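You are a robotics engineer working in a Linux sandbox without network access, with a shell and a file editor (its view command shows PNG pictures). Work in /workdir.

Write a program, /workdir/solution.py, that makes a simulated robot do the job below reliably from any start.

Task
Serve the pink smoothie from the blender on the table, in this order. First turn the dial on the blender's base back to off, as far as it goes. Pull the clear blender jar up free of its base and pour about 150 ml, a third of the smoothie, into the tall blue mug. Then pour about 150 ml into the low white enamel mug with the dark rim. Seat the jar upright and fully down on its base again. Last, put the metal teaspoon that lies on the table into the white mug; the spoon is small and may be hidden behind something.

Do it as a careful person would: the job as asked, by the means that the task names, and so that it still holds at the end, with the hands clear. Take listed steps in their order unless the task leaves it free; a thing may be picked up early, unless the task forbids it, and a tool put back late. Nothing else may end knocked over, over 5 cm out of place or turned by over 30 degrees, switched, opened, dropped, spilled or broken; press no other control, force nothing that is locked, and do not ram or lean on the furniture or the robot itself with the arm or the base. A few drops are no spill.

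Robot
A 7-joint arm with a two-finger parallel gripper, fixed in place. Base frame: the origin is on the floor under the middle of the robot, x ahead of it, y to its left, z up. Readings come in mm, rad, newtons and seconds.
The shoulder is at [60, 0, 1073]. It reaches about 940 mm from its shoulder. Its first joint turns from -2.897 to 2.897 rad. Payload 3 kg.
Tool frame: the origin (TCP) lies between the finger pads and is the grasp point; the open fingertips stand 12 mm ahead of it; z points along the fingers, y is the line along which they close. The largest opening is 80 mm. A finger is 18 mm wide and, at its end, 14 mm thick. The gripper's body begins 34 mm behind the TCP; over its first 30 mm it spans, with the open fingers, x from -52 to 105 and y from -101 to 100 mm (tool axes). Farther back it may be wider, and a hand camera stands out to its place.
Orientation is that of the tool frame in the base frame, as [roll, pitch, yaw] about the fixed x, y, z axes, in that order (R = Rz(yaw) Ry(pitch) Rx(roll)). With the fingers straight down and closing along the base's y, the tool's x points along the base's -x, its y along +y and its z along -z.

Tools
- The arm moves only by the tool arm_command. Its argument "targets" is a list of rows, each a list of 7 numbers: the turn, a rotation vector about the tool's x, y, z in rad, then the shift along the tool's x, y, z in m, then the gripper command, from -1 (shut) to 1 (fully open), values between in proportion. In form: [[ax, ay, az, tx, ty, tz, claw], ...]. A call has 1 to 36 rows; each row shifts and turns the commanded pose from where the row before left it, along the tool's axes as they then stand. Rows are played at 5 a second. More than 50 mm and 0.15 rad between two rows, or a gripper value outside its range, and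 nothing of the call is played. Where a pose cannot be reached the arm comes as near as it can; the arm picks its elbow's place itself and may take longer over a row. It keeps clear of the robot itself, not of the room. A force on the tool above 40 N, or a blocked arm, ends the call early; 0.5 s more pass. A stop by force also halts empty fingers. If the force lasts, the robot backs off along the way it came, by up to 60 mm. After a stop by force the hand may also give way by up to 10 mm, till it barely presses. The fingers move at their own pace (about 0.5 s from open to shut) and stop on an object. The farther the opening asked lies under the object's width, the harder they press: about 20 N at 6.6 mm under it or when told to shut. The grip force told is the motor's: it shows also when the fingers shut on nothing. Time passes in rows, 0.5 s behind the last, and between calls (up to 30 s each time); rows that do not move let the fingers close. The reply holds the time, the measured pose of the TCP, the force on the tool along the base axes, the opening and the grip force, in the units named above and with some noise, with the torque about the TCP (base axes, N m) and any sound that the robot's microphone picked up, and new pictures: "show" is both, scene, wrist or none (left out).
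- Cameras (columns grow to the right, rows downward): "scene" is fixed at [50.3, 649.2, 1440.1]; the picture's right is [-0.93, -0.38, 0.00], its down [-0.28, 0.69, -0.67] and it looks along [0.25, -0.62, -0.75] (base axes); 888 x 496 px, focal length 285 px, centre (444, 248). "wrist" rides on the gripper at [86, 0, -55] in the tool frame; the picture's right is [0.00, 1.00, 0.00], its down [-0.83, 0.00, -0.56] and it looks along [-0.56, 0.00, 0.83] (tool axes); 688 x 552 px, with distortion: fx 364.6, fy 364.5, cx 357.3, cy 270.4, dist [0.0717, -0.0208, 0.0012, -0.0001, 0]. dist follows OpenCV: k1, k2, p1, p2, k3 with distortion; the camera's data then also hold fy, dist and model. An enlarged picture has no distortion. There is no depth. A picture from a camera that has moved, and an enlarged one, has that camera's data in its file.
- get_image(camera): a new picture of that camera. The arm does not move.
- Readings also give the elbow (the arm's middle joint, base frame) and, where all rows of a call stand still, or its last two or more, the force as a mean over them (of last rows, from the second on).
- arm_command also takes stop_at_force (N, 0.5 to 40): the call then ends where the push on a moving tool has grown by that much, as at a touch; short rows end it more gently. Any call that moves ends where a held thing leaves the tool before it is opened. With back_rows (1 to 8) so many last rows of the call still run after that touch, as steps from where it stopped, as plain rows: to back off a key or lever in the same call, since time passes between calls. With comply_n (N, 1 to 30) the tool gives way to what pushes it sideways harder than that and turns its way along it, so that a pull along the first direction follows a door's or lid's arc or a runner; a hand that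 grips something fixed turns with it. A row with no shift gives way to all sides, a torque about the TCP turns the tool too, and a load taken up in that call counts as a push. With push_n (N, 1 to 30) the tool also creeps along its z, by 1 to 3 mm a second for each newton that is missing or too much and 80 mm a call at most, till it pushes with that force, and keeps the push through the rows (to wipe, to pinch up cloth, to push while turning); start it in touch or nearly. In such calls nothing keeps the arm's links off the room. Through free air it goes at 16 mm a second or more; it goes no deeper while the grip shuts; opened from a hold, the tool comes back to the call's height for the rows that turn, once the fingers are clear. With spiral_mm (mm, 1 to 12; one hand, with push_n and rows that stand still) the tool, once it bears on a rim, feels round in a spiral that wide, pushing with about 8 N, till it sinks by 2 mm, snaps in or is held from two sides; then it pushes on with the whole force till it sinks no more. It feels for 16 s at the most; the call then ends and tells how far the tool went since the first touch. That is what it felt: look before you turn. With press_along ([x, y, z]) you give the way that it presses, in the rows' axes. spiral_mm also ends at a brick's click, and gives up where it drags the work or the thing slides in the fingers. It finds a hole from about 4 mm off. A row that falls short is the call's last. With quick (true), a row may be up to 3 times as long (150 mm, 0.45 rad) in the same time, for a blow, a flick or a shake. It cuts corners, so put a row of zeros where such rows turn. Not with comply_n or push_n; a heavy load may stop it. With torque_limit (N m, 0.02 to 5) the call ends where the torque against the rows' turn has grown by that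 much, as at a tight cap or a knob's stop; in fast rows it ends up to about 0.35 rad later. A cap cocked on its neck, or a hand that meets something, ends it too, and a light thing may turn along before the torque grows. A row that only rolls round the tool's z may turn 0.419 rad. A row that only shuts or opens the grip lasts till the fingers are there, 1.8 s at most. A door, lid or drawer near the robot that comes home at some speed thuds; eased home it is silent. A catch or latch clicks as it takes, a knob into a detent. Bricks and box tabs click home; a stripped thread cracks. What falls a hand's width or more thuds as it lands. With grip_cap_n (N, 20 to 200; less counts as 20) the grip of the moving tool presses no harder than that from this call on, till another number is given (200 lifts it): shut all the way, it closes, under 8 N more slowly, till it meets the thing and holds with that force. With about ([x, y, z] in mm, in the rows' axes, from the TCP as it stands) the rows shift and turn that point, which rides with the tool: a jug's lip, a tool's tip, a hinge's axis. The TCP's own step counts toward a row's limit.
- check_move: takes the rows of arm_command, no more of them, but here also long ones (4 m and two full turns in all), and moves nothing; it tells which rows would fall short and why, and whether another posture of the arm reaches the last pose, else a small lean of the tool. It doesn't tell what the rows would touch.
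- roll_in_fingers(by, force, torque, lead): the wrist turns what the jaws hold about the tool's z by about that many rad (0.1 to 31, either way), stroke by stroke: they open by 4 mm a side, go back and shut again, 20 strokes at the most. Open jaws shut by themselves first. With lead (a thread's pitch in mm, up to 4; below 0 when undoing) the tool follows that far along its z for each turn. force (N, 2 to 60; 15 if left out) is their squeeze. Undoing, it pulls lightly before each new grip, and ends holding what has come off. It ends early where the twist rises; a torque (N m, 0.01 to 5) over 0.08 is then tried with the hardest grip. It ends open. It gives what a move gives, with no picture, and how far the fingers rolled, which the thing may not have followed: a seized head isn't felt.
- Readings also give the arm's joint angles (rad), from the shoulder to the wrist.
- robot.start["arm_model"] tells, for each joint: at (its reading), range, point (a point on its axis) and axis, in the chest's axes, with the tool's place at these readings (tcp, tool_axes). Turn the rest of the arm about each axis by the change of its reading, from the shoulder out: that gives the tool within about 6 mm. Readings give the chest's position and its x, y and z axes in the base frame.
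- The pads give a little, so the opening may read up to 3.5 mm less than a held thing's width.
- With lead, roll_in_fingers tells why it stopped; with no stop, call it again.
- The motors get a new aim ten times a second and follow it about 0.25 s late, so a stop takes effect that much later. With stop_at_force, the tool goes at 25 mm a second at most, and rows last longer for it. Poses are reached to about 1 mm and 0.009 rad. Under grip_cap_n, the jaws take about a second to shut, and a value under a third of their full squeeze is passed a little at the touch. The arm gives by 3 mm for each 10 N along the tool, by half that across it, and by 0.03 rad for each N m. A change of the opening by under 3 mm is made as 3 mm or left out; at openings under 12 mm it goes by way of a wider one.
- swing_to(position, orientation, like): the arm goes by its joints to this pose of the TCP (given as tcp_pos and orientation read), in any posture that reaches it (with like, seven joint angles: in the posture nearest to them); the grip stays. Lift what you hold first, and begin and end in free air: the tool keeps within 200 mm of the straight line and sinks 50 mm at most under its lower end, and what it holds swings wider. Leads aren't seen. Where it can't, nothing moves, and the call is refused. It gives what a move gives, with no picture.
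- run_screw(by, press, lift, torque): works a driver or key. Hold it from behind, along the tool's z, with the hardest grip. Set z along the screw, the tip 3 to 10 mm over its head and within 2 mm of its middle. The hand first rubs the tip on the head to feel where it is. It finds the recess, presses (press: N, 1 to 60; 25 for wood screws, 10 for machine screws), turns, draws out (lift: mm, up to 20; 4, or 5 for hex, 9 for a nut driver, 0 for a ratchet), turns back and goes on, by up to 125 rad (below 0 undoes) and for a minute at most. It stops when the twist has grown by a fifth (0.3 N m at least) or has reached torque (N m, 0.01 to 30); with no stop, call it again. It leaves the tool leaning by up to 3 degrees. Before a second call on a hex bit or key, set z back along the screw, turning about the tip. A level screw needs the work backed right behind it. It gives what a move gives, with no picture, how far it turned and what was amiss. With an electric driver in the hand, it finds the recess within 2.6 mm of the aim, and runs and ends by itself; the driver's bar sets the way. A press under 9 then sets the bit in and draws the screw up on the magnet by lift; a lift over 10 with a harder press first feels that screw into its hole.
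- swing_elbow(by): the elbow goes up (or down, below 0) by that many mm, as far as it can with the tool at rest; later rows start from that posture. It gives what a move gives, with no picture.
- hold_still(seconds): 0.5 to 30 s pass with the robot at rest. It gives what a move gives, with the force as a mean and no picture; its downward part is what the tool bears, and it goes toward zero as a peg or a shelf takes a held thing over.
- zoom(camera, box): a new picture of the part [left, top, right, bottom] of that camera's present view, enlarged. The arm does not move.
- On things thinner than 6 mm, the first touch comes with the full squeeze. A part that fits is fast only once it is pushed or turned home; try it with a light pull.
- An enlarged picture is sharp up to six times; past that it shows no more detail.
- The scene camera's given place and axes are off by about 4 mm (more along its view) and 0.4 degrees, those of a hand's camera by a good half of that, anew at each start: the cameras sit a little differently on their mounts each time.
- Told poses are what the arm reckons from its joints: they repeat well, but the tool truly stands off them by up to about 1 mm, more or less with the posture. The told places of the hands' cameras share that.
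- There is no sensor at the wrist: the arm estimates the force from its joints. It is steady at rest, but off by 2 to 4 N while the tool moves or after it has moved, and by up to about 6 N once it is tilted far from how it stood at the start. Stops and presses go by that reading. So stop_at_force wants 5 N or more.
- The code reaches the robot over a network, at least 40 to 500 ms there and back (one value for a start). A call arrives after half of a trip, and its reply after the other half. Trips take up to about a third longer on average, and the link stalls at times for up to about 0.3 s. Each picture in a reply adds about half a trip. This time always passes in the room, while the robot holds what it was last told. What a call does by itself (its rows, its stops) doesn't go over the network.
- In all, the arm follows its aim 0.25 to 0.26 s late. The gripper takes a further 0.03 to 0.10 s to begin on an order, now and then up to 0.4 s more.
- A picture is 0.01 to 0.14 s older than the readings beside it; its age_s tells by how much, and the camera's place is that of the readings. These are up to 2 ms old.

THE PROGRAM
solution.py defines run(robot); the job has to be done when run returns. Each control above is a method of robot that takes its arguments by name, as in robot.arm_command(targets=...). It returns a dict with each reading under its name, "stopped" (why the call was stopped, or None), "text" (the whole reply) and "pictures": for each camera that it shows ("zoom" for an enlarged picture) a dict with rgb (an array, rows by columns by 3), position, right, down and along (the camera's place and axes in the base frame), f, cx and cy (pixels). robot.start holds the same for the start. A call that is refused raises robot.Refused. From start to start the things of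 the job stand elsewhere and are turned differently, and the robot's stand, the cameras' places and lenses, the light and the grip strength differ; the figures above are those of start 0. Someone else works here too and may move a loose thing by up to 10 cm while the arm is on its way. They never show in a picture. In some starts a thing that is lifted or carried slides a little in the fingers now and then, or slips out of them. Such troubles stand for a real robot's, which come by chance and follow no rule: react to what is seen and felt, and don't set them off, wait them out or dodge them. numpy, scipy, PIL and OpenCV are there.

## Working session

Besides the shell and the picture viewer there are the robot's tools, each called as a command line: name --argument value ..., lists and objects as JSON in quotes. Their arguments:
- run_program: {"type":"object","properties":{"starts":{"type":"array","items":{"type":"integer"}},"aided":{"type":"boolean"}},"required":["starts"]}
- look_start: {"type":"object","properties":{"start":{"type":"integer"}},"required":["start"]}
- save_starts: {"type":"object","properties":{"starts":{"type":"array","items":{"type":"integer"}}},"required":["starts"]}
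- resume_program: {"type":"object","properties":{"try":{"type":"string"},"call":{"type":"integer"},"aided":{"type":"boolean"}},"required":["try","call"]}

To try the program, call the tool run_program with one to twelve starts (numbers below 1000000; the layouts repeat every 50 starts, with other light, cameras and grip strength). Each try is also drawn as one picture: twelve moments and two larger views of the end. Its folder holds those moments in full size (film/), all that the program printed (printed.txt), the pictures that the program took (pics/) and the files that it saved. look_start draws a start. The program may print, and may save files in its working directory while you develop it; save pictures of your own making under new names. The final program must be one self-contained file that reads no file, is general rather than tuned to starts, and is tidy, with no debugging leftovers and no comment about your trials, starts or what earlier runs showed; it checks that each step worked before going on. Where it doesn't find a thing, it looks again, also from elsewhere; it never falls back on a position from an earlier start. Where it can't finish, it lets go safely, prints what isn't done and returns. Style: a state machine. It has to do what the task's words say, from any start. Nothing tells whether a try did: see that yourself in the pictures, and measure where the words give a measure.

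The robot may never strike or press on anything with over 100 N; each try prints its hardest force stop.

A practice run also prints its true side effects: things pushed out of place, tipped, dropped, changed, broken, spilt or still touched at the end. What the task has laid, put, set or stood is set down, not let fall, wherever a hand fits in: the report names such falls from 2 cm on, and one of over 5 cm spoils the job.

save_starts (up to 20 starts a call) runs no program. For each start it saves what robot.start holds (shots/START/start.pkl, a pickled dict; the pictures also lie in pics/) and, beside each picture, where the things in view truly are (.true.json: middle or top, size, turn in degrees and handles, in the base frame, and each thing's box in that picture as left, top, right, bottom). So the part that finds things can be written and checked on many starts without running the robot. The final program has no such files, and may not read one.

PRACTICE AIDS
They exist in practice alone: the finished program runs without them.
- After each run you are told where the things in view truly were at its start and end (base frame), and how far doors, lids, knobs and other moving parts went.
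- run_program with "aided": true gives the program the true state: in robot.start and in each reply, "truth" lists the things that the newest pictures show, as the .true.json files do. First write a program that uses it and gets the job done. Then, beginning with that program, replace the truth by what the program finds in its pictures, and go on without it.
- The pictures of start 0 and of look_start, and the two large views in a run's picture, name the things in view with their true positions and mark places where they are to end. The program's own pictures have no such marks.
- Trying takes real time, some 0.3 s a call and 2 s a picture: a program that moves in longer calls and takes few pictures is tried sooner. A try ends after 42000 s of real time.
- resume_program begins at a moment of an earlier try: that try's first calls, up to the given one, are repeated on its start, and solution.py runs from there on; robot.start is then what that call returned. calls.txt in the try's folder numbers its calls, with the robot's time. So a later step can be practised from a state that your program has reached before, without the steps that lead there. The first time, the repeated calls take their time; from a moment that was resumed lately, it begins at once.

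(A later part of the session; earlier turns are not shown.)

```bash
cd /workdir; cat src/p30_arm.py src/p35_jar.py
```

```text
class Room:
    """What the arm keeps clear of: known things as upright cylinders, unknown ones as a bank round the job."""

    MAST = np.array([(-165, 165, 45, 0, 1500), (-125, 157, 85, 1480, 1650), (60, 0, 85, 0, 1120)], float)
    WAYS = circle(48)[:, :2]

    def __init__(self):
        self.things = {}
        self.ground = {'robot': (0, 0, 330)}

    def put(self, name, *cylinders):
        """Each cylinder is (place, radius, height over the table of its foot, and of its top)."""
        self.things[name] = [(*at[:2], radius, TABLE + foot, TABLE + top) for at, radius, foot, top in cylinders]

    def clear_ground(self, name, at, radius):
        self.ground[name] = (*at[:2], radius)

    @contextmanager
    def without(self, name):
        parts = self.things.pop(name, [])
        try:
            yield
        finally:
            self.things[name] = parts

    def beyond(self, points):
        """How far places lie outside the ground that the things of the job and the robot span."""
        discs = np.array(list(self.ground.values()), float)
        edge = (discs[:, :2] @ self.WAYS.T + discs[:, 2:]).max(0)
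        return (points[..., :2] @ self.WAYS.T - edge).max(-1)

    def to_things(self, points, ignore=()):
        cylinders = [c for name, parts in self.things.items() if name not in ignore for c in parts]
        return to_cylinders(points, cylinders) if cylinders else np.full(points.shape[:-1], np.inf)

    def gaps(self, points, ignore=()):
        height, out = points[..., 2] - TABLE, self.beyond(points)
        bank = np.maximum(np.maximum(-out, (height - 110 - out) / 1.4), height - (300 if self.things else 365))
        flat = 0 if 'flat things' in ignore else 28
        return np.minimum(np.minimum(height - flat, bank), self.to_things(points, ignore))

    def in_sight(self, eye, targets, ignore=(), margin=0):
        return np.all([self.to_things(targets + share * (eye - targets), ignore) > margin
                       for share in np.linspace(0.01, 0.8, 30)], 0)


def to_cylinders(points, cylinders):
    cylinders = np.asarray(cylinders)
    side = apart(points[..., None, :], cylinders) - cylinders[:, 2]
    over = np.maximum(points[..., None, 2] - cylinders[:, 4], cylinders[:, 3] - points[..., None, 2])
    return (np.hypot(np.maximum(side, 0), np.maximum(over, 0)) + np.minimum(np.maximum(side, over), 0)).min(-1)


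NO_LOAD = np.zeros((0, 4))


class Arm:
    """Moves, grips and looks."""

    def __init__(self, robot, room):
        self.robot, self.room = robot, room
        self.state = robot.start
        self.kin = Kinematics(robot.start)
        self.rng = np.random.default_rng(1)
        self.opening = float(np.clip(self.width, 0, 80))
        self.first_view = Picture(robot.start['pictures']['wrist'])
        self.mount_errors = [mount_error(self.first_view, self.width)]
        self.load = NO_LOAD  # spheres round what the hand holds, in the tool's frame

    @property
    def pose(self):
        return np.array(self.state['tcp_pos'], float), Rot.from_euler('xyz', self.state['orientation']).as_matrix()

    @property
    def joints(self):
        return np.array(self.state['joint angles'], float)

    @property
    def width(self):
        return self.state['grip_width']

    def call(self, tool, **arguments):
        reply = getattr(self.robot, tool)(**arguments)
        if 'tcp_pos' in reply:
            self.state = reply
        return reply

    def play(self, rows, **options):
        """Plays rows of (turn, shift in mm); tells why they were stopped, if they were."""
        rows = [[*map(float, spin), *map(float, shift / 1000), self.opening / 40 - 1] for spin, shift in rows]
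        return self.call('arm_command', targets=rows, **options)['stopped']

    def follow(self, poses, speed=150.0, spin=35.0, rest=0, **options):
        """Takes the tool through poses at no more than speed (mm/s) and spin (degrees/s); tells what stopped it."""
        steps = [self.pose]
        for goal in poses:
            steps += between(steps[-1], goal, speed / 5, spin / 5)
        steps += steps[-1:] * rest
        for first in range(0, len(steps) - 1, 36):
            leg = steps[first:first + 37]
            stopped = self.play([offset(a, b) for a, b in zip(leg, leg[1:])], **options)
            if stopped:
                return stopped
            if (np.linalg.norm(offset(self.pose, leg[-1]), axis=1) > (0.12, 15)).any():
                return 'the arm fell short'
        return None

    def move(self, poses, **options):
        """Follows poses that should be free."""
        stopped = self.follow(poses, **options)
        if stopped:
            raise Trouble(stopped)

    def touch(self, pose, force=7):
        """Creeps to a pose, or till the tool meets something; tells how far short of it the tool stays."""
        self.follow([pose], speed=8, stop_at_force=force)
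        return np.linalg.norm(self.pose[0] - pose[0])

    @contextmanager
    def way_back(self, *poses):
        """Backs out through these poses if there is trouble."""
        try:
            yield
        except Trouble:
            self.follow(poses, speed=60, spin=20)
            raise

    def grip(self, opening, rows=2, **options):
        self.opening = float(opening)
        self.play([np.zeros((2, 3))] * rows, **options)
        return self.width

    @contextmanager
    def loaded(self, load):
        """Plans as if the hand held another load."""
        real, self.load = self.load, load
        try:
            yield
        finally:
            self.load = real

    def clearance(self, postures, ignore=()):
        """The least gap between the arm and the room; only the hand and its load may come near what is ignored."""
        balls, radii, hand = self.kin.spheres(postures), self.kin.radii, self.kin.hand
        at, facing = self.kin.tool_pose(postures)
        load = at[:, None] + self.load[:, :3] @ facing.transpose(0, 2, 1)
        return np.hstack([self.room.gaps(balls[:, ~hand]) - radii[~hand],
                          self.room.gaps(balls[:, hand], ignore) - radii[hand],
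                          self.room.gaps(load, (*ignore, 'flat things')) - self.load[:, 3],
                          to_cylinders(balls[:, 6:], Room.MAST) - radii[6:] - 10,
                          to_cylinders(balls[:, :6], Room.MAST[:2]) - radii[:6] - 10]).min(1)

    def rehearse(self, postures, paths, which, ignore=()):
        """Follows paths in thought, one from each posture; tells the room left on each, and its postures."""
        at, facing = (np.array([[pose[part] for pose in path] for path in paths])[which] for part in (0, 1))
        margin, postures, traces = np.full(len(which), np.inf), postures.copy(), []
        for step in range(at.shape[1]):
            live = np.flatnonzero(margin > -20)
            if len(live):
                postures[live], reached = self.kin.solve(postures[live], at[live, step], facing[live, step], 10)
                room = np.minimum(self.clearance(postures[live], ignore), self.kin.slack(postures[live]) * 130)
                margin[live] = np.minimum(margin[live], np.where(reached, room, -100))
            traces.append(postures.copy())
        return margin, np.stack(traces, 1)

    def options(self, paths, ignore=(), tries=8):
        """Ways to follow some paths: the number of the path, the room left on it and the postures along it."""
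        which = np.repeat(np.arange(len(paths)), tries)
        seeds = self.kin.seeds(len(which), self.rng)
        seeds[::tries] = self.joints
        first, _ = self.kin.solve(seeds, *(np.array([path[0][part] for path in paths])[which] for part in (0, 1)))
        return which, *self.rehearse(first, paths, which, ignore)

    def way_is_free(self, a, b, need):
        line = np.linspace(a, b, int(np.abs(a - b).max() / 0.05) + 2)
        return self.clearance(line).min() >= need and self.kin.tool_pose(line)[1][:, 2, 2].max() < 0.45

    def ways(self, goal):
        """Free ways through the joints' space to a posture, the shorter ones first."""
        here = self.joints
        need = min(35, self.clearance(np.array([here, goal])).min() - 3)
        if self.way_is_free(here, goal, need):
            yield [goal]
        scatter = self.rng.normal(size=(600, 7)) * np.linspace(0.1, 1.0, 600)[:, None]
        vias = np.clip((here + goal) / 2 + scatter, self.kin.low + 0.2, self.kin.high - 0.2)
        for via in vias[(self.clearance(vias) > 50) & (self.kin.slack(vias) > 0.1)][:120]:
            if self.way_is_free(here, via, need) and self.way_is_free(via, goal, need):
                yield [via, goal]

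    def swing(self, posture):
        at, facing = self.kin.tool_pose(posture[None])
        with warnings.catch_warnings():
            warnings.simplefilter('ignore')
            angles = Rot.from_matrix(facing[0]).as_euler('xyz')
        try:
            reply = self.call('swing_to', position=at[0].tolist(), orientation=angles.tolist(), like=posture.tolist())
        except self.robot.Refused:
            return False
        if reply['stopped']:
            raise Trouble('the arm met something on its way')
        return True

    def travel(self, goal):
        """Goes to a posture by the joints; tells whether there was a way."""
        for attempt in range(4):
            way = next(self.ways(goal), None)
            if way is None:
                return False
            stops = []
            for a, b in zip([self.joints] + way, way):
                stops += list(np.linspace(a, b, int(np.abs(a - b).max() * (attempt + 1) / 1.5) + 2)[1:])
            if all(self.swing(stop) for stop in stops):
                return True
        return False

    def take(self, which, margin, traces, costs=0.0, need=8):
        """Goes to the start of the handiest of some options, and tells the number of its path; None if none has room."""
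        cost = costs + 0.7 * np.linalg.norm(traces[:, 0] - self.joints, axis=1) + 60 / np.clip(margin, 1, 60)
        for k in [k for k in np.argsort(cost) if margin[k] > need][:6]:
            if self.travel(traces[k, 0]):
                return which[k]
        return None

    def go_to_start(self, paths, costs=0.0, ignore=(), need=8, tries=8):
        """Goes to the first pose of the handiest of some paths, and tells its number; None if none has room."""
        which, margin, traces = self.options(paths, ignore, tries)
        return self.take(which, margin, traces, np.broadcast_to(costs, len(paths))[which], need)

    def aim(self, target, eyes, costs=0.0):
        """Points the hand camera at a target from one of some places; tells whether it could."""
        rolls = circle(8)
        paths = []
        for eye, top in product(eyes, rolls):
            facing = frame(target - eye, top + UP * 0.01) @ turn(Y, 21)
            paths.append([(eye - facing @ CAMERA_AT, facing)])
        costs = np.repeat(np.broadcast_to(costs, len(eyes)), len(rolls))
        return bool(paths) and self.go_to_start(paths, costs, need=25) is not None

    def picture(self, camera='wrist'):
        data = self.call('get_image', camera=camera)['pictures'][camera]
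        if camera != 'wrist':
            return Picture(data, on_hand=False)
        if len(self.mount_errors) < 5 and self.width > 75:
            self.mount_errors.append(mount_error(Picture(data), self.width))
        return Picture(data, mount_error=np.median(self.mount_errors, 0))

    def close_up(self, target, reach):
        """An enlarged picture from the hand of what lies within reach of a target."""
        at, facing = self.pose
        view, target = self.first_view, self.first_view.tool[0] + self.first_view.tool[1] @ ((target - at) @ facing)
        half = np.minimum(max(reach * view.scale(target), 46) * view.size / view.size[1], view.size / 2)
        middle = np.clip(view.pixels(target), half, view.size - half)
        reply = self.call('zoom', camera='wrist', box=[int(v) for v in (*(middle - half), *(middle + half))])
        return Picture(reply['pictures']['zoom'], mount_error=np.median(self.mount_errors, 0))


# ---------------------------------------------------------------- the jar
# Its frame: the origin under the middle of its foot, z up along its axis, x away from its handle.

SEAT = 135.0  # of the jar's foot over the table
JAR_HEIGHT = 223.0
BAR, BAR_RADIUS = -103.7, 7.5  # the handle's upright bar
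LIP = np.array([73.0, 0.0, JAR_HEIGHT])


def wall(height):
    return np.interp(height, (0, 55, 105, 165, 195, 223), (49.5, 60, 63, 66, 67, 74))


def bore(height):
    return wall(height) - 3


def jar_axes(way, tilt):
    return turn(UP, way) @ turn(Y, tilt)


def jar_marks():
    """Points on the strokes of the jar's scale."""
    strokes = [((-72, z), (-63, z)) for z in (68, 105.5, 143, 180.5)]
    strokes += [((-52.3, 174.5), (-52.3, 186.5)), ((-53.3, 186), (-58.3, 178)), ((-58, 177.5), (-50, 177.5))]
    way, z = np.vstack([np.linspace(a, b, 6) for a, b in strokes]).T
    return heading(way) * (wall(z)[:, None] + 0.6) + UP * z[:, None]


def jar_outline(eye):
    """Points on the jar's outline as seen from places in its frame, and the outline's direction at each."""
    count = len(eye)
    ring = circle(48)
    rim = np.broadcast_to([ring * 72.7 + UP * JAR_HEIGHT, np.cross(UP, ring)], (count, 2, 48, 3))
    parts = [(rim[:, 0], rim[:, 1])]
    z = np.linspace(70, 195, 14)
    slope = (wall(z + 8) - wall(z - 8)) / 16
    graze = np.degrees(np.arccos(np.clip((wall(z) + slope * (eye[:, 2:] - z)) / apart(eye, UP)[:, None], -1, 1)))
    across = unit(np.cross(UP, eye - X * BAR))[:, None]
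    for side in (1, -1):
        out = heading(bearing(eye)[:, None] + side * graze)
        parts.append((out * wall(z)[:, None] + UP * z[:, None], out * slope[:, None] + UP))
        bar = X * BAR + UP * np.linspace(90, 178, 12)[:, None] + across * side * BAR_RADIUS
        parts.append((bar, np.broadcast_to(UP, bar.shape)))
    bend = np.array([-96.3, 0, 191.9])
    above = unit(np.cross(eye - bend, across[:, 0]))[:, None]
    cos, sin, _ = heading(np.linspace(25, 155, 10)).T[..., None]
    parts.append((bend + (across * cos + above * sin) * BAR_RADIUS, above * cos - across * sin))
    return (np.concatenate(part, 1) for part in zip(*parts))


class JarSight:
    """Tells how well poses of the clear jar agree with the edges and dark strokes in a picture."""

    def __init__(self, picture, near):
        self.picture = picture
        self.grain = grain = max(0.7, 0.35 * picture.scale(near))
        colour = np.log(picture.blurred(grain) + 25)
        dx, dy = (cv2.Sobel(colour, -1, *order) * grain / 8 for order in ((1, 0), (0, 1)))
        xx, yy, xy = (cv2.GaussianBlur(m.sum(-1), (0, 0), grain) for m in (dx * dx, dy * dy, dx * dy))
        norm = (xx + yy + cv2.GaussianBlur(xx + yy, (0, 0), 3 * grain)) / 2 + 1e-4
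        light = colour.mean(-1)
        disc = cv2.getStructuringElement(cv2.MORPH_ELLIPSE, (int(4 * grain) * 2 + 1,) * 2)
        dark = ramp(cv2.morphologyEx(light, cv2.MORPH_BLACKHAT, disc), 0.03, 0.3)
        self.field = np.dstack([(yy - xx) / norm, -2 * xy / norm, dark - cv2.blur(dark, (25, 25))]).astype(np.float32)

    def agreement(self, feet, axes, blur):
        picture = self.picture
        field = cv2.GaussianBlur(self.field, (0, 0), blur * self.grain) if blur else self.field
        points, along = (p @ axes.transpose(0, 2, 1) for p in
                         jar_outline(np.einsum('ni,nij->nj', picture.eye - feet, axes)))
        points, marks = feet[:, None] + points, feet[:, None] + jar_marks() @ axes.transpose(0, 2, 1)
        pixels = picture.pixels(points)
        dx, dy = np.moveaxis(unit(picture.pixels(points + along) - pixels + 1e-9), -1, 0)
        values = read(field, pixels)
        edges = (values[..., 0] * (dx * dx - dy * dy) + values[..., 1] * 2 * dx * dy) * picture.shows(points)
        strokes = picture.sample(marks, field)[..., 2] * picture.shows(marks)
        return (edges.sum(1) + 1.5 * strokes.sum(1)) / 100


def fit_jar(sights, poses_of, guess, spread, rng):
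    """The values near a guess whose pose agrees best with the sights, and how well it does."""
    def rate(values, blur=0):
        poses = poses_of(values)
        agreement = np.mean([sight.agreement(*poses, blur) for sight in sights], 0)
        return agreement - 0.004 * (((values - guess) / spread) ** 2).sum(1)

    guess, spread = np.array(guess, float), np.array(spread, float)
    values = guess + rng.normal(size=(4000, len(guess))) * spread * rng.uniform(0.1, 1.3, (4000, 1))
    for blur, scatter in ((4, 0.2), (2.5, 0.12), (1.5, 0.07), (0, 0.03), (0, 0.01)):
        best = values[np.argsort(-rate(values, blur))[:40]]
        mixes = best[rng.integers(40, size=(3, 800))]
        values = np.vstack([best, mixes[0] + 0.3 * (mixes[1] - mixes[2]) * (rng.random((800, 1)) < 0.6)
                            + rng.normal(size=mixes[0].shape) * spread * scatter])
    scores = rate(values)
    return values[scores.argmax()], scores.max()


def propped_lean(height, depth):
    """The lean at which the handle's lower corner rests on the hand's body, for a pinch at this height and depth."""
    return 53.5 - 1.25 * (height - 125.3) + 0.011 * (height - 125.3) ** 2 + 0.85 * (depth + 0.7)


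def jar_in_hand(values):
    """The jar's poses in the tool's frame.

    The values: the pinch's height on the jar, the bar's way out of the pads' middle, the tool's lean past the propped
    one, the jar's twist about the bar, its pry between the pads and its shift across them.
    """
    height, depth, lean, twist, pry, shift = np.moveaxis(np.asarray(values, float), -1, 0)
    lean = lean + propped_lean(height, depth)
    bar_axes = turn(UP, pry) @ turn(Y, -lean) @ frame(X, UP)
    axes = bar_axes @ turn(UP, twist)
    pinch = UP * 3 + bar_axes[..., 0] * depth[..., None] + Y * shift[..., None]
    return pinch - axes[..., 0] * BAR - axes[..., 2] * height[..., None], axes


def rocked(seat, way, tilt):
    """The jar's pose when it is tipped forward on the edge of its foot, which keeps inside the collar."""
    axes = jar_axes(way, tilt)
    inward = np.maximum(0.25 * tilt, 25 * np.tan(np.radians(tilt + 11)) - 8.5)
    return seat + heading(way) * (48 - np.asarray(inward)[..., None]) - axes[..., 0] * 48, axes


def jar_on_base(seat, values):
    """The jar's poses on the base, for its way, its tilt forward and sideways, and its foot's shift in x and y."""
    way, tilt, sideways, x, y = np.moveaxis(np.asarray(values, float), -1, 0)
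    axes = jar_axes(way, tilt) @ turn(X, sideways)
    return seat + np.stack([x, y, wall(0) * np.hypot(axes[..., 2, 0], axes[..., 2, 1])], -1), axes


def sight_on_base(pictures, seat, guess, spread, rng):
    sights = [JarSight(picture, seat + UP * 140) for picture in pictures]
    return fit_jar(sights, lambda values: jar_on_base(seat, values), guess, spread, rng)


def sight_in_hand(picture, guess, spread, rng):
    at, facing = picture.tool

    def poses(values):
        feet, axes = jar_in_hand(values)
        return at + feet @ facing.T, facing @ axes

    return fit_jar([JarSight(picture, at + facing @ [80, 0, 100])], poses, guess, spread, rng)
```

```bash
cd /workdir; cat src/p40_find.py src/p50_paths.py
```

```text
# ---------------------------------------------------------------- finding things

@dataclass(eq=False)
class Mug:
    name: str
    height: float
    radius: float
    bore: float
    floor: float
    handle_width: float
    at: np.ndarray = None
    handle: float = None
    home: np.ndarray = None  # where it belongs, while it is set aside
    lift: float = 0.0  # how high it is carried there
    served: float = 0.0  # ml
    stained: bool = False

    @property
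    def top(self):
        return self.at + UP * self.height


def peaks(places, scores, least, spacing=50, count=3):
    """The best places that lie apart from each other, with their scores."""
    found, scores = [], scores.copy()
    while len(found) < count and len(scores) and scores.max() > least:
        k = scores.argmax()
        found.append((places[k], scores[k]))
        scores[apart(places, places[k]) < spacing] = -np.inf
    return found


def tint(rgb):
    return (rgb[..., 0] - rgb[..., 1]) / (rgb[..., 0] + 10)


def pinkness(rgb):
    red, green, blue = np.moveaxis(rgb, -1, 0)
    depth, hue = tint(rgb), (blue - green) / np.maximum(red - green, 5)
    return ramp(depth, 0.06, 0.22) * ramp(depth, 0.65, 0.55) * ramp(hue, -0.3, -0.1) * ramp(red, 40, 70)


def spot_smoothie(picture):
    """Rough places of the blender, by the pink in its jar."""
    places = grid(UP * (TABLE + 185), 1000, 6)
    pink = picture.sample(places, pinkness(picture.blurred(1))) * picture.shows(places, past_fingers=False)
    score = 1.4 * cv2.blur(pink, (13, 13)) - 1.4 * cv2.blur(pink, (45, 45))
    score[apart(places, UP) < 250] = 0
    return [(at - UP * 185, s) for at, s in peaks(places.reshape(-1, 3), score.ravel(), 0.4, 120)]


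def fit_smoothie(pictures, near, reach=30):
    """The axis of the upright jar and the level in it, from the smoothie's outline; also the fit's quality."""
    maps = [pinkness(p.blurred(0.7 * p.scale(near + UP * 190))) for p in pictures]

    def score(guess, gap=0.8):
        level = guess[..., 2:]
        axis = guess * [1, 1, 0] + UP * (TABLE + SEAT)
        total = 0
        for picture, pink in zip(pictures, maps):
            away = bearing(near - picture.eye)
            ways = heading(away + np.r_[np.linspace(-75, 75, 15), [-100, 100] * 3])
            height = np.concatenate([level.repeat(15, -1), level * np.repeat([0.9, 0.8, 0.7], 2)], -1)[..., None]
            inner, outer = (picture.sample(axis[..., None, :] + UP * height + ways * (bore(height) + s), pink)
                            for s in (-gap, gap))
            total = total + np.sqrt(np.maximum(inner - outer, 0)).mean(-1)
        return total / len(pictures)

    guesses = np.array([grid(near * [1, 1, 0] + UP * level, reach, 2.5) for level in np.arange(20, 100, 2.5)])
    guesses = guesses.reshape(-1, 3)
    best, quality = refine(score, guesses[score(guesses, 2.5).argmax()], [1.5] * 3)
    return np.r_[best[:2], TABLE], best[2], quality


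def rim_score(picture, mug, near, gap, by_colour):
    """A function that tells how much places look like the middle of this mug's rim."""
    colour = np.log(picture.blurred(0.4 * gap * picture.scale(near)) + 12)
    light, blue = colour.mean(-1), colour[..., 2] - colour[..., 0]
    layers = np.dstack([light, blue - np.median(blue[light > np.percentile(light, 60)])])
    ways = circle(40)

    def step(contrast):
        return np.maximum(contrast, 0) / (np.abs(contrast) + 0.08)

    def score(centres):
        def ring(radius):
            return np.moveaxis(picture.sample(centres[..., None, :] + ways * radius, layers), -1, 0)

        if mug.name == 'white':
            inner, rim, outer = ring(41.2 - gap), ring(42.5), ring(43.8 + gap)
            votes = step(inner[0] - rim[0]) * (0.6 + 0.4 * step(outer[0] - rim[0]))
            return (votes * (0.5 + 0.5 * ramp(rim[1] - inner[1], 0, 0.08))).mean(-1)
        wall, inner, rim, outer = ring(30), ring(35.6 - gap), ring(35.6 + gap), ring(39 + gap)
        votes = 0.7 * step(rim[0] - inner[0]) + 0.3 * step(np.abs(rim - outer).sum(0))
        blue_enough = ramp(np.median(wall[1], -1), 0.02, 0.12) * ramp(rim[1].mean(-1), -0.02, 0.04)
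        return votes.mean(-1) * (blue_enough if by_colour else 1)

    return score


def spot_mug(picture, mug, near, reach, least=0.3, tinted=False):
    """Places where the mug may stand, the likeliest first, with the quality of each."""
    near = near + UP * mug.height
    gap = max(0.8, 1.2 / picture.scale(near))
    places = grid(near, reach, 2.5).reshape(-1, 3)
    places = places[picture.shows(places, past_fingers=False)]
    rough, fine = (rim_score(picture, mug, near, g, not (tinted or mug.stained)) for g in (gap + 1, gap))
    scores = np.concatenate([rough(part) for part in np.array_split(places, len(places) // 8000 + 1)])
    found = [refine(lambda xy: fine(np.r_[xy, near[2]]), at[:2], [1, 1]) for at, _ in peaks(places, scores, 0.15)]
    return sorted([(np.r_[xy, TABLE], s) for xy, s in found if s > least], key=lambda f: -f[1])


def find_handle(picture, mug):
    """The way that a mug's handle points, from a view from above; None if that is unclear."""
    ways = np.arange(0, 360, 1.0)
    colour = picture.blurred(0.5 * picture.scale(mug.top))
    colour = colour / np.percentile(colour, 70, axis=(0, 1))

    def bar(radii):
        spokes, across = mug.top - UP * 15 + heading(ways)[:, None] * radii[:, None], heading(ways + 90)[:, None]
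        score = 1
        for side in (1, -1):
            inner, outer, farther = (picture.sample(spokes + across * side * (mug.handle_width / 2 + s), colour)
                                     for s in (-1.2, 1.2, 3.6))
            edge = np.abs(inner - outer).sum(-1) - 2 * np.abs(outer - farther).sum(-1)
            score = score * (np.sqrt(ramp(edge, 0.02, 0.5)) * ramp(picture.sample(spokes, colour).mean(-1), 0.3, 0.45)).mean(1)
        return score

    score = np.maximum(bar(np.linspace(49, 65, 9)) - bar(np.linspace(78, 90, 7)), 0)
    best = bearing((heading(ways) * (score[:, None] >= 0.8 * score.max())).sum(0))
    return best if score.max() > 0.05 + 1.5 * score[np.abs(wrap(ways - best)) > 20].max() else None


def fit_serving(picture, mug):
    """The ml in a mug, by the far edge of the smoothie in a slanted view; None if no such edge shows."""
    colour = picture.blurred(0.3 * picture.scale(mug.top))
    ways = heading(bearing(mug.at - picture.eye) + np.linspace(-50, 50, 25))
    levels = np.arange(mug.floor + 4, mug.height - 8, 0.25)
    within, inner, outer = (picture.sample(mug.at + UP * levels[:, None, None] + ways * (mug.bore + s), colour)
                            for s in (-3, -0.5, 0.5))
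    score = np.median(np.log((inner[..., 0] + 12) / (outer[..., 0] + 12)) + 2 * np.abs(tint(inner) - tint(outer)), 1)
    score *= np.median(tint(within), 1) > 0.15
    return np.pi * mug.bore ** 2 * (levels[score.argmax()] - mug.floor) / 1000 if score.max() > 0.08 else None


def clutter(pictures, room, places, near):
    """How little places look like the bare table that lies round another place: 0 if bare, 1 if not or unseen."""
    total, views = np.full((2, *places.shape[:-1]), 0.01)
    for picture in pictures:
        light = np.log(picture.blurred(1.2).mean(-1) + 12)
        edges = cv2.dilate(np.hypot(*np.gradient(light)).astype(np.float32), None)
        around = near + circle(48) * np.array([70, 100, 130])[:, None, None]
        around = around[picture.shows(around)]
        if len(around) > 40:
            off = np.abs(picture.sample(places, light) - np.percentile(picture.sample(around, light), 65))
            odd = np.maximum(ramp(off, 0.45, 0.8), ramp(picture.sample(places, edges), 0.025, 0.06))
            seen = picture.shows(places) & room.in_sight(picture.eye, places, margin=5)
            total, views = total + odd * seen, views + seen
    return total / views


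def dial_pose(blender, way, out=0.0):
    """The middle of the ridge on the dial; x is to the right as seen from the front, and z out of its face."""
    axes = turn(UP, way) @ frame(turn(Y, -5.2) @ X, Y)
    return blender + heading(way) * (102 + np.asarray(out)[..., None]) + UP * 62.1, axes


def redness(rgb):
    red, green, blue = np.moveaxis(rgb, -1, 0)
    return ramp((red - np.maximum(green, blue)) / (red + 40), 0.05, 0.45).astype(np.float32)


def spot_knob(pictures, blender):
    """Ways that the dial may face, the likeliest first: it is dark from every side and has a red mark in front."""
    ways = np.arange(0, 360, 2.0)
    at, axes = dial_pose(blender, ways)
    knob = np.vstack([circle(12) * radius - UP * 13 for radius in (5, 13)])
    face = np.vstack([circle(36) * radius for radius in (8, 11, 14)])
    knob, face = (at[:, None] + points @ axes.transpose(0, 2, 1) for points in (knob, face))
    dark, views, red = np.zeros(len(ways)), np.full(len(ways), 0.5), np.zeros(len(ways))
    for picture in pictures:
        colour = picture.blurred(0.4 * picture.scale(blender))
        askew = np.where(picture.shows(at), np.abs(wrap(ways - bearing(picture.eye - blender))), 180)
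        darkness = ramp(picture.sample(knob, colour).mean(-1), 90, 50).mean(1)
        dark, views = dark + darkness * (askew < 105), views + (askew < 105)
        red = np.maximum(red, picture.sample(face, redness(colour)).max(1) * (askew < 75))
    return [bearing(way) for way, _ in peaks(heading(ways), dark / views * (0.5 + red), 0.15, 0.4)]


def fit_dial(picture, blender, way):
    """The way that the dial faces, how far it stands out, its turn from off, by its red mark; also the fit's quality."""
    red = redness(picture.blurred(0.4 * picture.scale(dial_pose(blender, way)[0])))
    stroke = np.linspace(Y * 6, Y * 16, 6)
    around = np.vstack([stroke + X * 2.5, stroke - X * 2.5, [Y * 3, Y * 19] * 3])

    def score(guess):
        at, axes = dial_pose(blender, guess[..., 0], guess[..., 1])
        axes = np.swapaxes(axes @ turn(UP, -guess[..., 2]), -1, -2)
        on, off = (picture.sample(at[..., None, :] + points @ axes, red).mean(-1) for points in (stroke, around))
        return on - off - 0.001 * guess[..., 1] ** 2

    guesses = np.array(list(product(way + np.arange(-24, 24, 0.5), range(-4, 5, 2), range(-10, 91, 5))))
    best, quality = refine(score, guesses[score(guesses).argmax()], [0.4, 1, 3])
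    return *best, quality


def spot_jar_handle(pictures, blender):
    """The way that the standing jar faces, which is away from its handle."""
    ways, feet = np.arange(0, 360, 1.5), grid(blender + UP * SEAT, 6, 2).reshape(-1, 3)
    poses = np.repeat(feet, len(ways), 0), turn(UP, np.tile(ways, len(feet)))
    scores = [JarSight(picture, blender + UP * 280).agreement(*poses, 1.0) for picture in pictures]
    return ways[np.reshape(scores, (len(pictures), len(feet), -1)).max(1).sum(0).argmax()]


SPOON_BOWL = 46.5  # from the spoon's middle to that of its bowl


def spoon_outline(grow=0.0):
    """Points round the spoon's handle and round its bowl; x runs from the middle toward the bowl."""
    x = np.linspace(-65, 18, 12)
    side = np.column_stack([x, np.interp(x, (-65, -45, 18), (4.5, 4.3, 2.0)) + grow, 0 * x])
    handle = np.vstack([side, side * [1, -1, 1], [(-69.5 - grow, 0, 0)] * 2])
    return handle, X * SPOON_BOWL + heading(np.linspace(-150, 150, 21)) * [23 + grow, 14.3 + grow, 0]


def spot_spoon(picture, near, reach, least=0.2):
    """Places where the spoon may lie, each with the way its bowl points and a quality."""
    places = grid(near + UP * 8, reach, 1.5)
    view = picture.sample(places, picture.blurred(0.5 * picture.scale(near)))
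    table = cv2.medianBlur(view.astype(np.uint8), 35).astype(np.float32)
    odd = np.log(view + 12) - np.log(table + 12)
    odd = ramp(np.abs(odd).max(-1) + 1.5 * np.abs(odd[..., 0] - odd[..., 2]), 0.08, 0.3).astype(np.float32)
    odd = np.where(picture.shows(places) & (table.mean(-1) > 60), odd, np.float32(0.5))

    def share(points, way):
        kernel = np.zeros((113, 113), np.float32)
        column, row = np.round((points @ turn(UP, way).T)[:, :2] / 1.5).astype(int).T + 56
        np.add.at(kernel, (row, column), 1 / len(points))
        return cv2.filter2D(odd, -1, kernel, borderType=cv2.BORDER_REPLICATE)

    ways = np.arange(0, 360, 4.0)
    (handle, bowl), (by_handle, by_bowl) = spoon_outline(-2), spoon_outline(7)
    bowl = np.vstack([bowl, spoon_outline(-7)[1]])
    scores = np.array([np.maximum(share(handle, w) - share(by_handle, w), 0)
                       * np.maximum(share(bowl, w) - share(by_bowl, w), 0) for w in ways]) ** 0.5
    guesses = np.dstack([places[..., :2], ways[scores.argmax(0)]]).reshape(-1, 3)
    return [(np.r_[g[:2], TABLE], g[2], s) for g, s in peaks(guesses, scores.max(0).ravel(), least, 70)]


def fit_spoon(picture, at, way):
    """The spoon's place and way, by its outline in a close view; also the fit's quality."""
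    colour = np.log(picture.blurred(0.4 * picture.scale(at)) + 12)
    rings = [np.vstack(spoon_outline(grow)) + UP * (TABLE + 8) for grow in (-1.0, 1.0, 3.0)]

    def score(guess):
        middle, axes = (guess * [1, 1, 0])[..., None, :], turn(UP, -guess[..., 2])
        inner, outer, farther = (picture.sample(middle + ring @ axes, colour) for ring in rings)
        return ramp(np.abs(inner - outer).max(-1) - np.abs(outer - farther).max(-1), -0.1, 0.25).mean(-1)

    shifts = np.array(list(product(np.arange(-16, 17, 2), np.arange(-7, 7.1), [0]))) @ turn(UP, -way)
    guesses = np.vstack([shifts + [*at[:2], way + spin] for spin in np.arange(-7, 7.1)])
    best, quality = refine(score, guesses[score(guesses).argmax()], [0.7] * 3)
    return np.r_[best[:2], TABLE], best[2], quality


def metal_in_smoothie(picture, mug):
    """The mm² of the smoothie's surface in a mug that a thin, pale thing covers."""
    places = grid(mug.at + UP * 40, 45, 1)
    pink = tint(picture.sample(places, picture.blurred(1))).astype(np.float32)
    around = cv2.morphologyEx(pink, cv2.MORPH_CLOSE, cv2.getStructuringElement(cv2.MORPH_ELLIPSE, (15, 15)))
    return ((around > 0.2) & (pink < 0.55 * around) & (apart(places, mug.at) < 28)).sum()
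# ---------------------------------------------------------------- paths for the work

def backed(pose, by):
    """A pose drawn back along the fingers."""
    return pose[0] - pose[1][:, 2] * by, pose[1]


def moved(pose, by):
    return pose[0] + by, pose[1]


def dial_push(dial, angle, slope, gap=0.0):
    """The pose of the shut fingers against the tail of the dial's ridge, when the dial stands at an angle."""
    at, (_, up, out) = dial[0], dial[1].T
    above = turn(out, 22) @ up
    sink = np.radians(slope)
    facing = frame(-out * np.cos(sink) - above * np.sin(sink), out)
    touch = at - turn(out, -angle) @ up * 12 + turn(out, 90 - angle) @ up * (5 + gap)
    corner = touch + 7 * (above / np.tan(sink) - out)
    return corner - np.cross(above, out) * 14 + facing @ [9, 0, -10], facing


def dial_path(dial, angle, slope):
    """Poses far from the dial, near it, and then along the arc till past its stop."""
    near = dial_push(dial, angle, slope, 8)
    far = moved(near, dial[1][:, 2] * 45 + UP * 110)
    return [far, moved(near, dial[1][:, 2] * 25 + UP * 20), near] + [
        dial_push(dial, a, slope) for a in np.linspace(angle, -12, 5)]


def mug_path(mug, goal, way, side, lift):
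    """Poses that pinch a mug's rim on one side, set the mug down at a goal and leave it."""
    pinch = mug.top + heading(way) * (mug.radius - 2) - UP * 5, frame(-UP, heading(way + 90 * side))
    there = moved(pinch, goal - mug.at)
    return [moved(pinch, UP * 70), pinch, moved(pinch, UP * lift), moved(there, UP * lift), there, moved(there, UP * 70)]


DEPTH = -3.0  # of the handle's bar out of the pads' middle; so it has further to slide before it is lost
PINCH = np.array([BAR - DEPTH, 0, 125.0])  # where the jar is held, in its frame
LIFT_TILT = 21.5  # tipped this far, the jar props its handle's lower corner on the hand
CARRY_HEIGHT = 200.0  # of the jar's lowest point over the table
JAR_SKIN = np.vstack([np.c_[circle(8) * 38 + UP * 12, [14] * 8], [(0, 0, 58, 60), (0, 0, 105, 64), (0, 0, 150, 67)],
                      np.c_[circle(10) * 56 + UP * 190, [13] * 10], np.c_[circle(16) * 68 + UP * 217, [7] * 16]])


def pinching(jar, pinch, way, lean):
    """The tool's pose with its pads at a place on the jar, its fingers along a way and raised by a lean."""
    facing = turn(UP, way) @ turn(Y, -lean) @ frame(X, UP)
    return backed((jar[0] + jar[1] @ pinch, facing), 3)


def rocking_path(seat, way, pinch, tilts, leans):
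    """The tool's poses while the jar rocks on its seat from one tilt to another and the tool's lean changes too."""
    return [pinching(rocked(seat, way, tilt), pinch, way, lean)
            for tilt, lean in zip(np.linspace(*tilts, 5), np.linspace(*leans, 5))]


def lift_path(seat, way, lean, tilt=0.0):
    """Poses beside the jar, before its handle, on it, while the jar tips, and with the jar lifted."""
    last = max(tilt, LIFT_TILT)
    rocking = rocking_path(seat, way, PINCH, (tilt, last), (lean, propped_lean(PINCH[2], DEPTH) - last))
    back = -heading(way)
    beside = seat + back * 207 + UP * 185, frame(-back, UP)
    return [beside, moved(rocking[0], back * 45), *rocking, moved(rocking[-1], back * 3 + UP * (CARRY_HEIGHT - SEAT))]


def lip_rise(tilt):
    """The height of the tipped jar's lip over its lowest point."""
    return (turn(Y, tilt) @ (LIP - X * wall(0)))[2]


def carried(stance):
    """The jar's pose for a stance: its lip's x and y, its lowest point's height over the table, its way and tilt."""
    x, y, low, way, tilt = stance
    axes = jar_axes(way, tilt)
    return np.array([x, y, TABLE + low + lip_rise(tilt)]) - axes @ LIP, axes


def stance_of(jar):
    foot, axes = jar
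    lip, tilt = foot + axes @ LIP, np.degrees(np.arccos(axes[2, 2]))
    return np.array([*lip[:2], lip[2] - TABLE - lip_rise(tilt), bearing(axes[:, 0]), tilt])


def stances_through(stances, count):
    """So many stances on each leg from one stance to the next; the wrist, far behind the lip, goes straight."""
    def shifted(stance, by):
        return stance + np.r_[heading(stance[3]) * by, 0, 0]

    stances = np.array(stances)
    stances[:, 3] = np.unwrap(stances[:, 3], period=360)
    wrists = [shifted(stance, -400) for stance in stances]
    return [shifted(s, 400) for a, b in zip(wrists, wrists[1:]) for s in np.linspace(a, b, count + 1)[1:]]


def holding(jar, hold):
    """The tool's pose for a pose of the jar, with the jar held so in the tool's frame."""
    facing = jar[1] @ hold[1].T
    return jar[0] - facing @ hold[0], facing


def squared(hold):
    """The same hold, with the round jar's x across the line of the pinch, so that the pinch stays level."""
    return hold[0], frame(hold[1][:, 2], np.cross(hold[1][:, 2], Y))


def over_mug(mug, way, tilt, onset, short=12.0, aside=0.0):
    """The stance for pouring; before the flow sets in, the jar's foot stays as high as it is then."""
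    lip = mug.at - heading(way) * short + heading(way + 90) * aside
    return np.array([*lip[:2], mug.height + 22 - lip_rise(max(tilt, onset)), way, tilt])


def pour_stances(mug, way, onset, last):
    """Stances high over a mug, for a look at it, ready to pour, at the onset of the flow and at its end."""
    look = over_mug(mug, way, onset - 11, onset, 25, 50) + [0, 0, 15, 0, 0]
    return [np.r_[mug.at[:2], CARRY_HEIGHT, way, 50], look,
            *(over_mug(mug, way, tilt, onset) for tilt in (onset - 5, onset, last))]


def smoothie_volume(tilt, level):
    """The ml in the tipped jar under a surface that lies so high over the middle of its foot."""
    z, x = np.meshgrid(np.arange(18.5, JAR_HEIGHT), np.arange(-74.5, 75))
    depth = level - z * np.cos(np.radians(tilt)) + x * np.sin(np.radians(tilt))
    return (2 * np.sqrt(np.maximum(bore(z) ** 2 - x ** 2, 0)) * ramp(depth, -0.5, 0.5)).sum() / 1000


def kept_at(tilt):
    """The ml that stay in the jar at a tilt; the thick smoothie stands a little over the lip."""
    return smoothie_volume(tilt, (turn(Y, tilt) @ (LIP - X * 3))[2] + 2.5)


def tilt_that_keeps(volume):
    return brentq(lambda tilt: kept_at(tilt) - np.clip(volume, 30, 800), 40, 100, xtol=0.01)


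def in_tool(skin, hold):
    """Spheres round a thing, in the frame of the tool that holds it so."""
    return np.column_stack([hold[0] + skin[:, :3] @ hold[1].T, skin[:, 3]])


SPOON_SKIN = np.array([(x, 0, 8, r) for x, r in ((-64, 6), (-40, 6), (-15, 6), (10, 6), (35, 14), (56, 14))], float)


def spoon_pinch(place, lean, side):
    """The pose that pinches the spoon's handle, in the frame of the lying spoon.

    The hand leans toward the handle's end; its camera is over the bowl (side 1) or away from it (side -1).
    """
    facing = turn(Y, -lean) @ frame(-UP, X * side)
    return backed((X * place + UP * 9 * np.sin(np.radians(lean)), facing), 12)


def spoon_pick_path(at, way, grip):
    """Poses down to the handle of the lying spoon."""
    tcp, facing = spoon_pinch(*grip)
    pose = at + turn(UP, way) @ tcp, turn(UP, way) @ facing
    return [moved(pose, UP * 150), moved(pose, UP * 30), pose]


def spoon_drag_path(spot, shift, spin, way, lean, side):
    """Poses that bring the shut fingertips down on a spot of the spoon, shift and spin it, and leave it."""
    tcp, facing = spoon_pinch(9 * np.cos(np.radians(lean)) * np.sign(lean), lean, side)
    press, there = ((at + turn(UP, w) @ tcp + UP * 3, turn(UP, w) @ facing)
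                    for at, w in ((spot, way), (spot + shift, way + spin)))
    return [moved(press, UP * 110), moved(press, UP * 17), press, there, moved(there, UP * 110)]


def spoon_drop_path(mug, way, slope, grip):
    """Poses with the spoon's tip high over a mug, near its floor, just over it, and with the hand drawn back."""
    axes = turn(UP, way) @ turn(Y, slope)
    tip = mug.at + heading(way) * 0.62 * (90 - slope) + UP * (mug.floor + 4)
    tcp, facing = spoon_pinch(*grip)
    pose = tip + axes @ (tcp - X * 70), axes @ facing
    return [moved(pose, UP * (mug.height + 30)), moved(pose, UP * 20), pose, moved(backed(pose, 30), UP * 70)]
```

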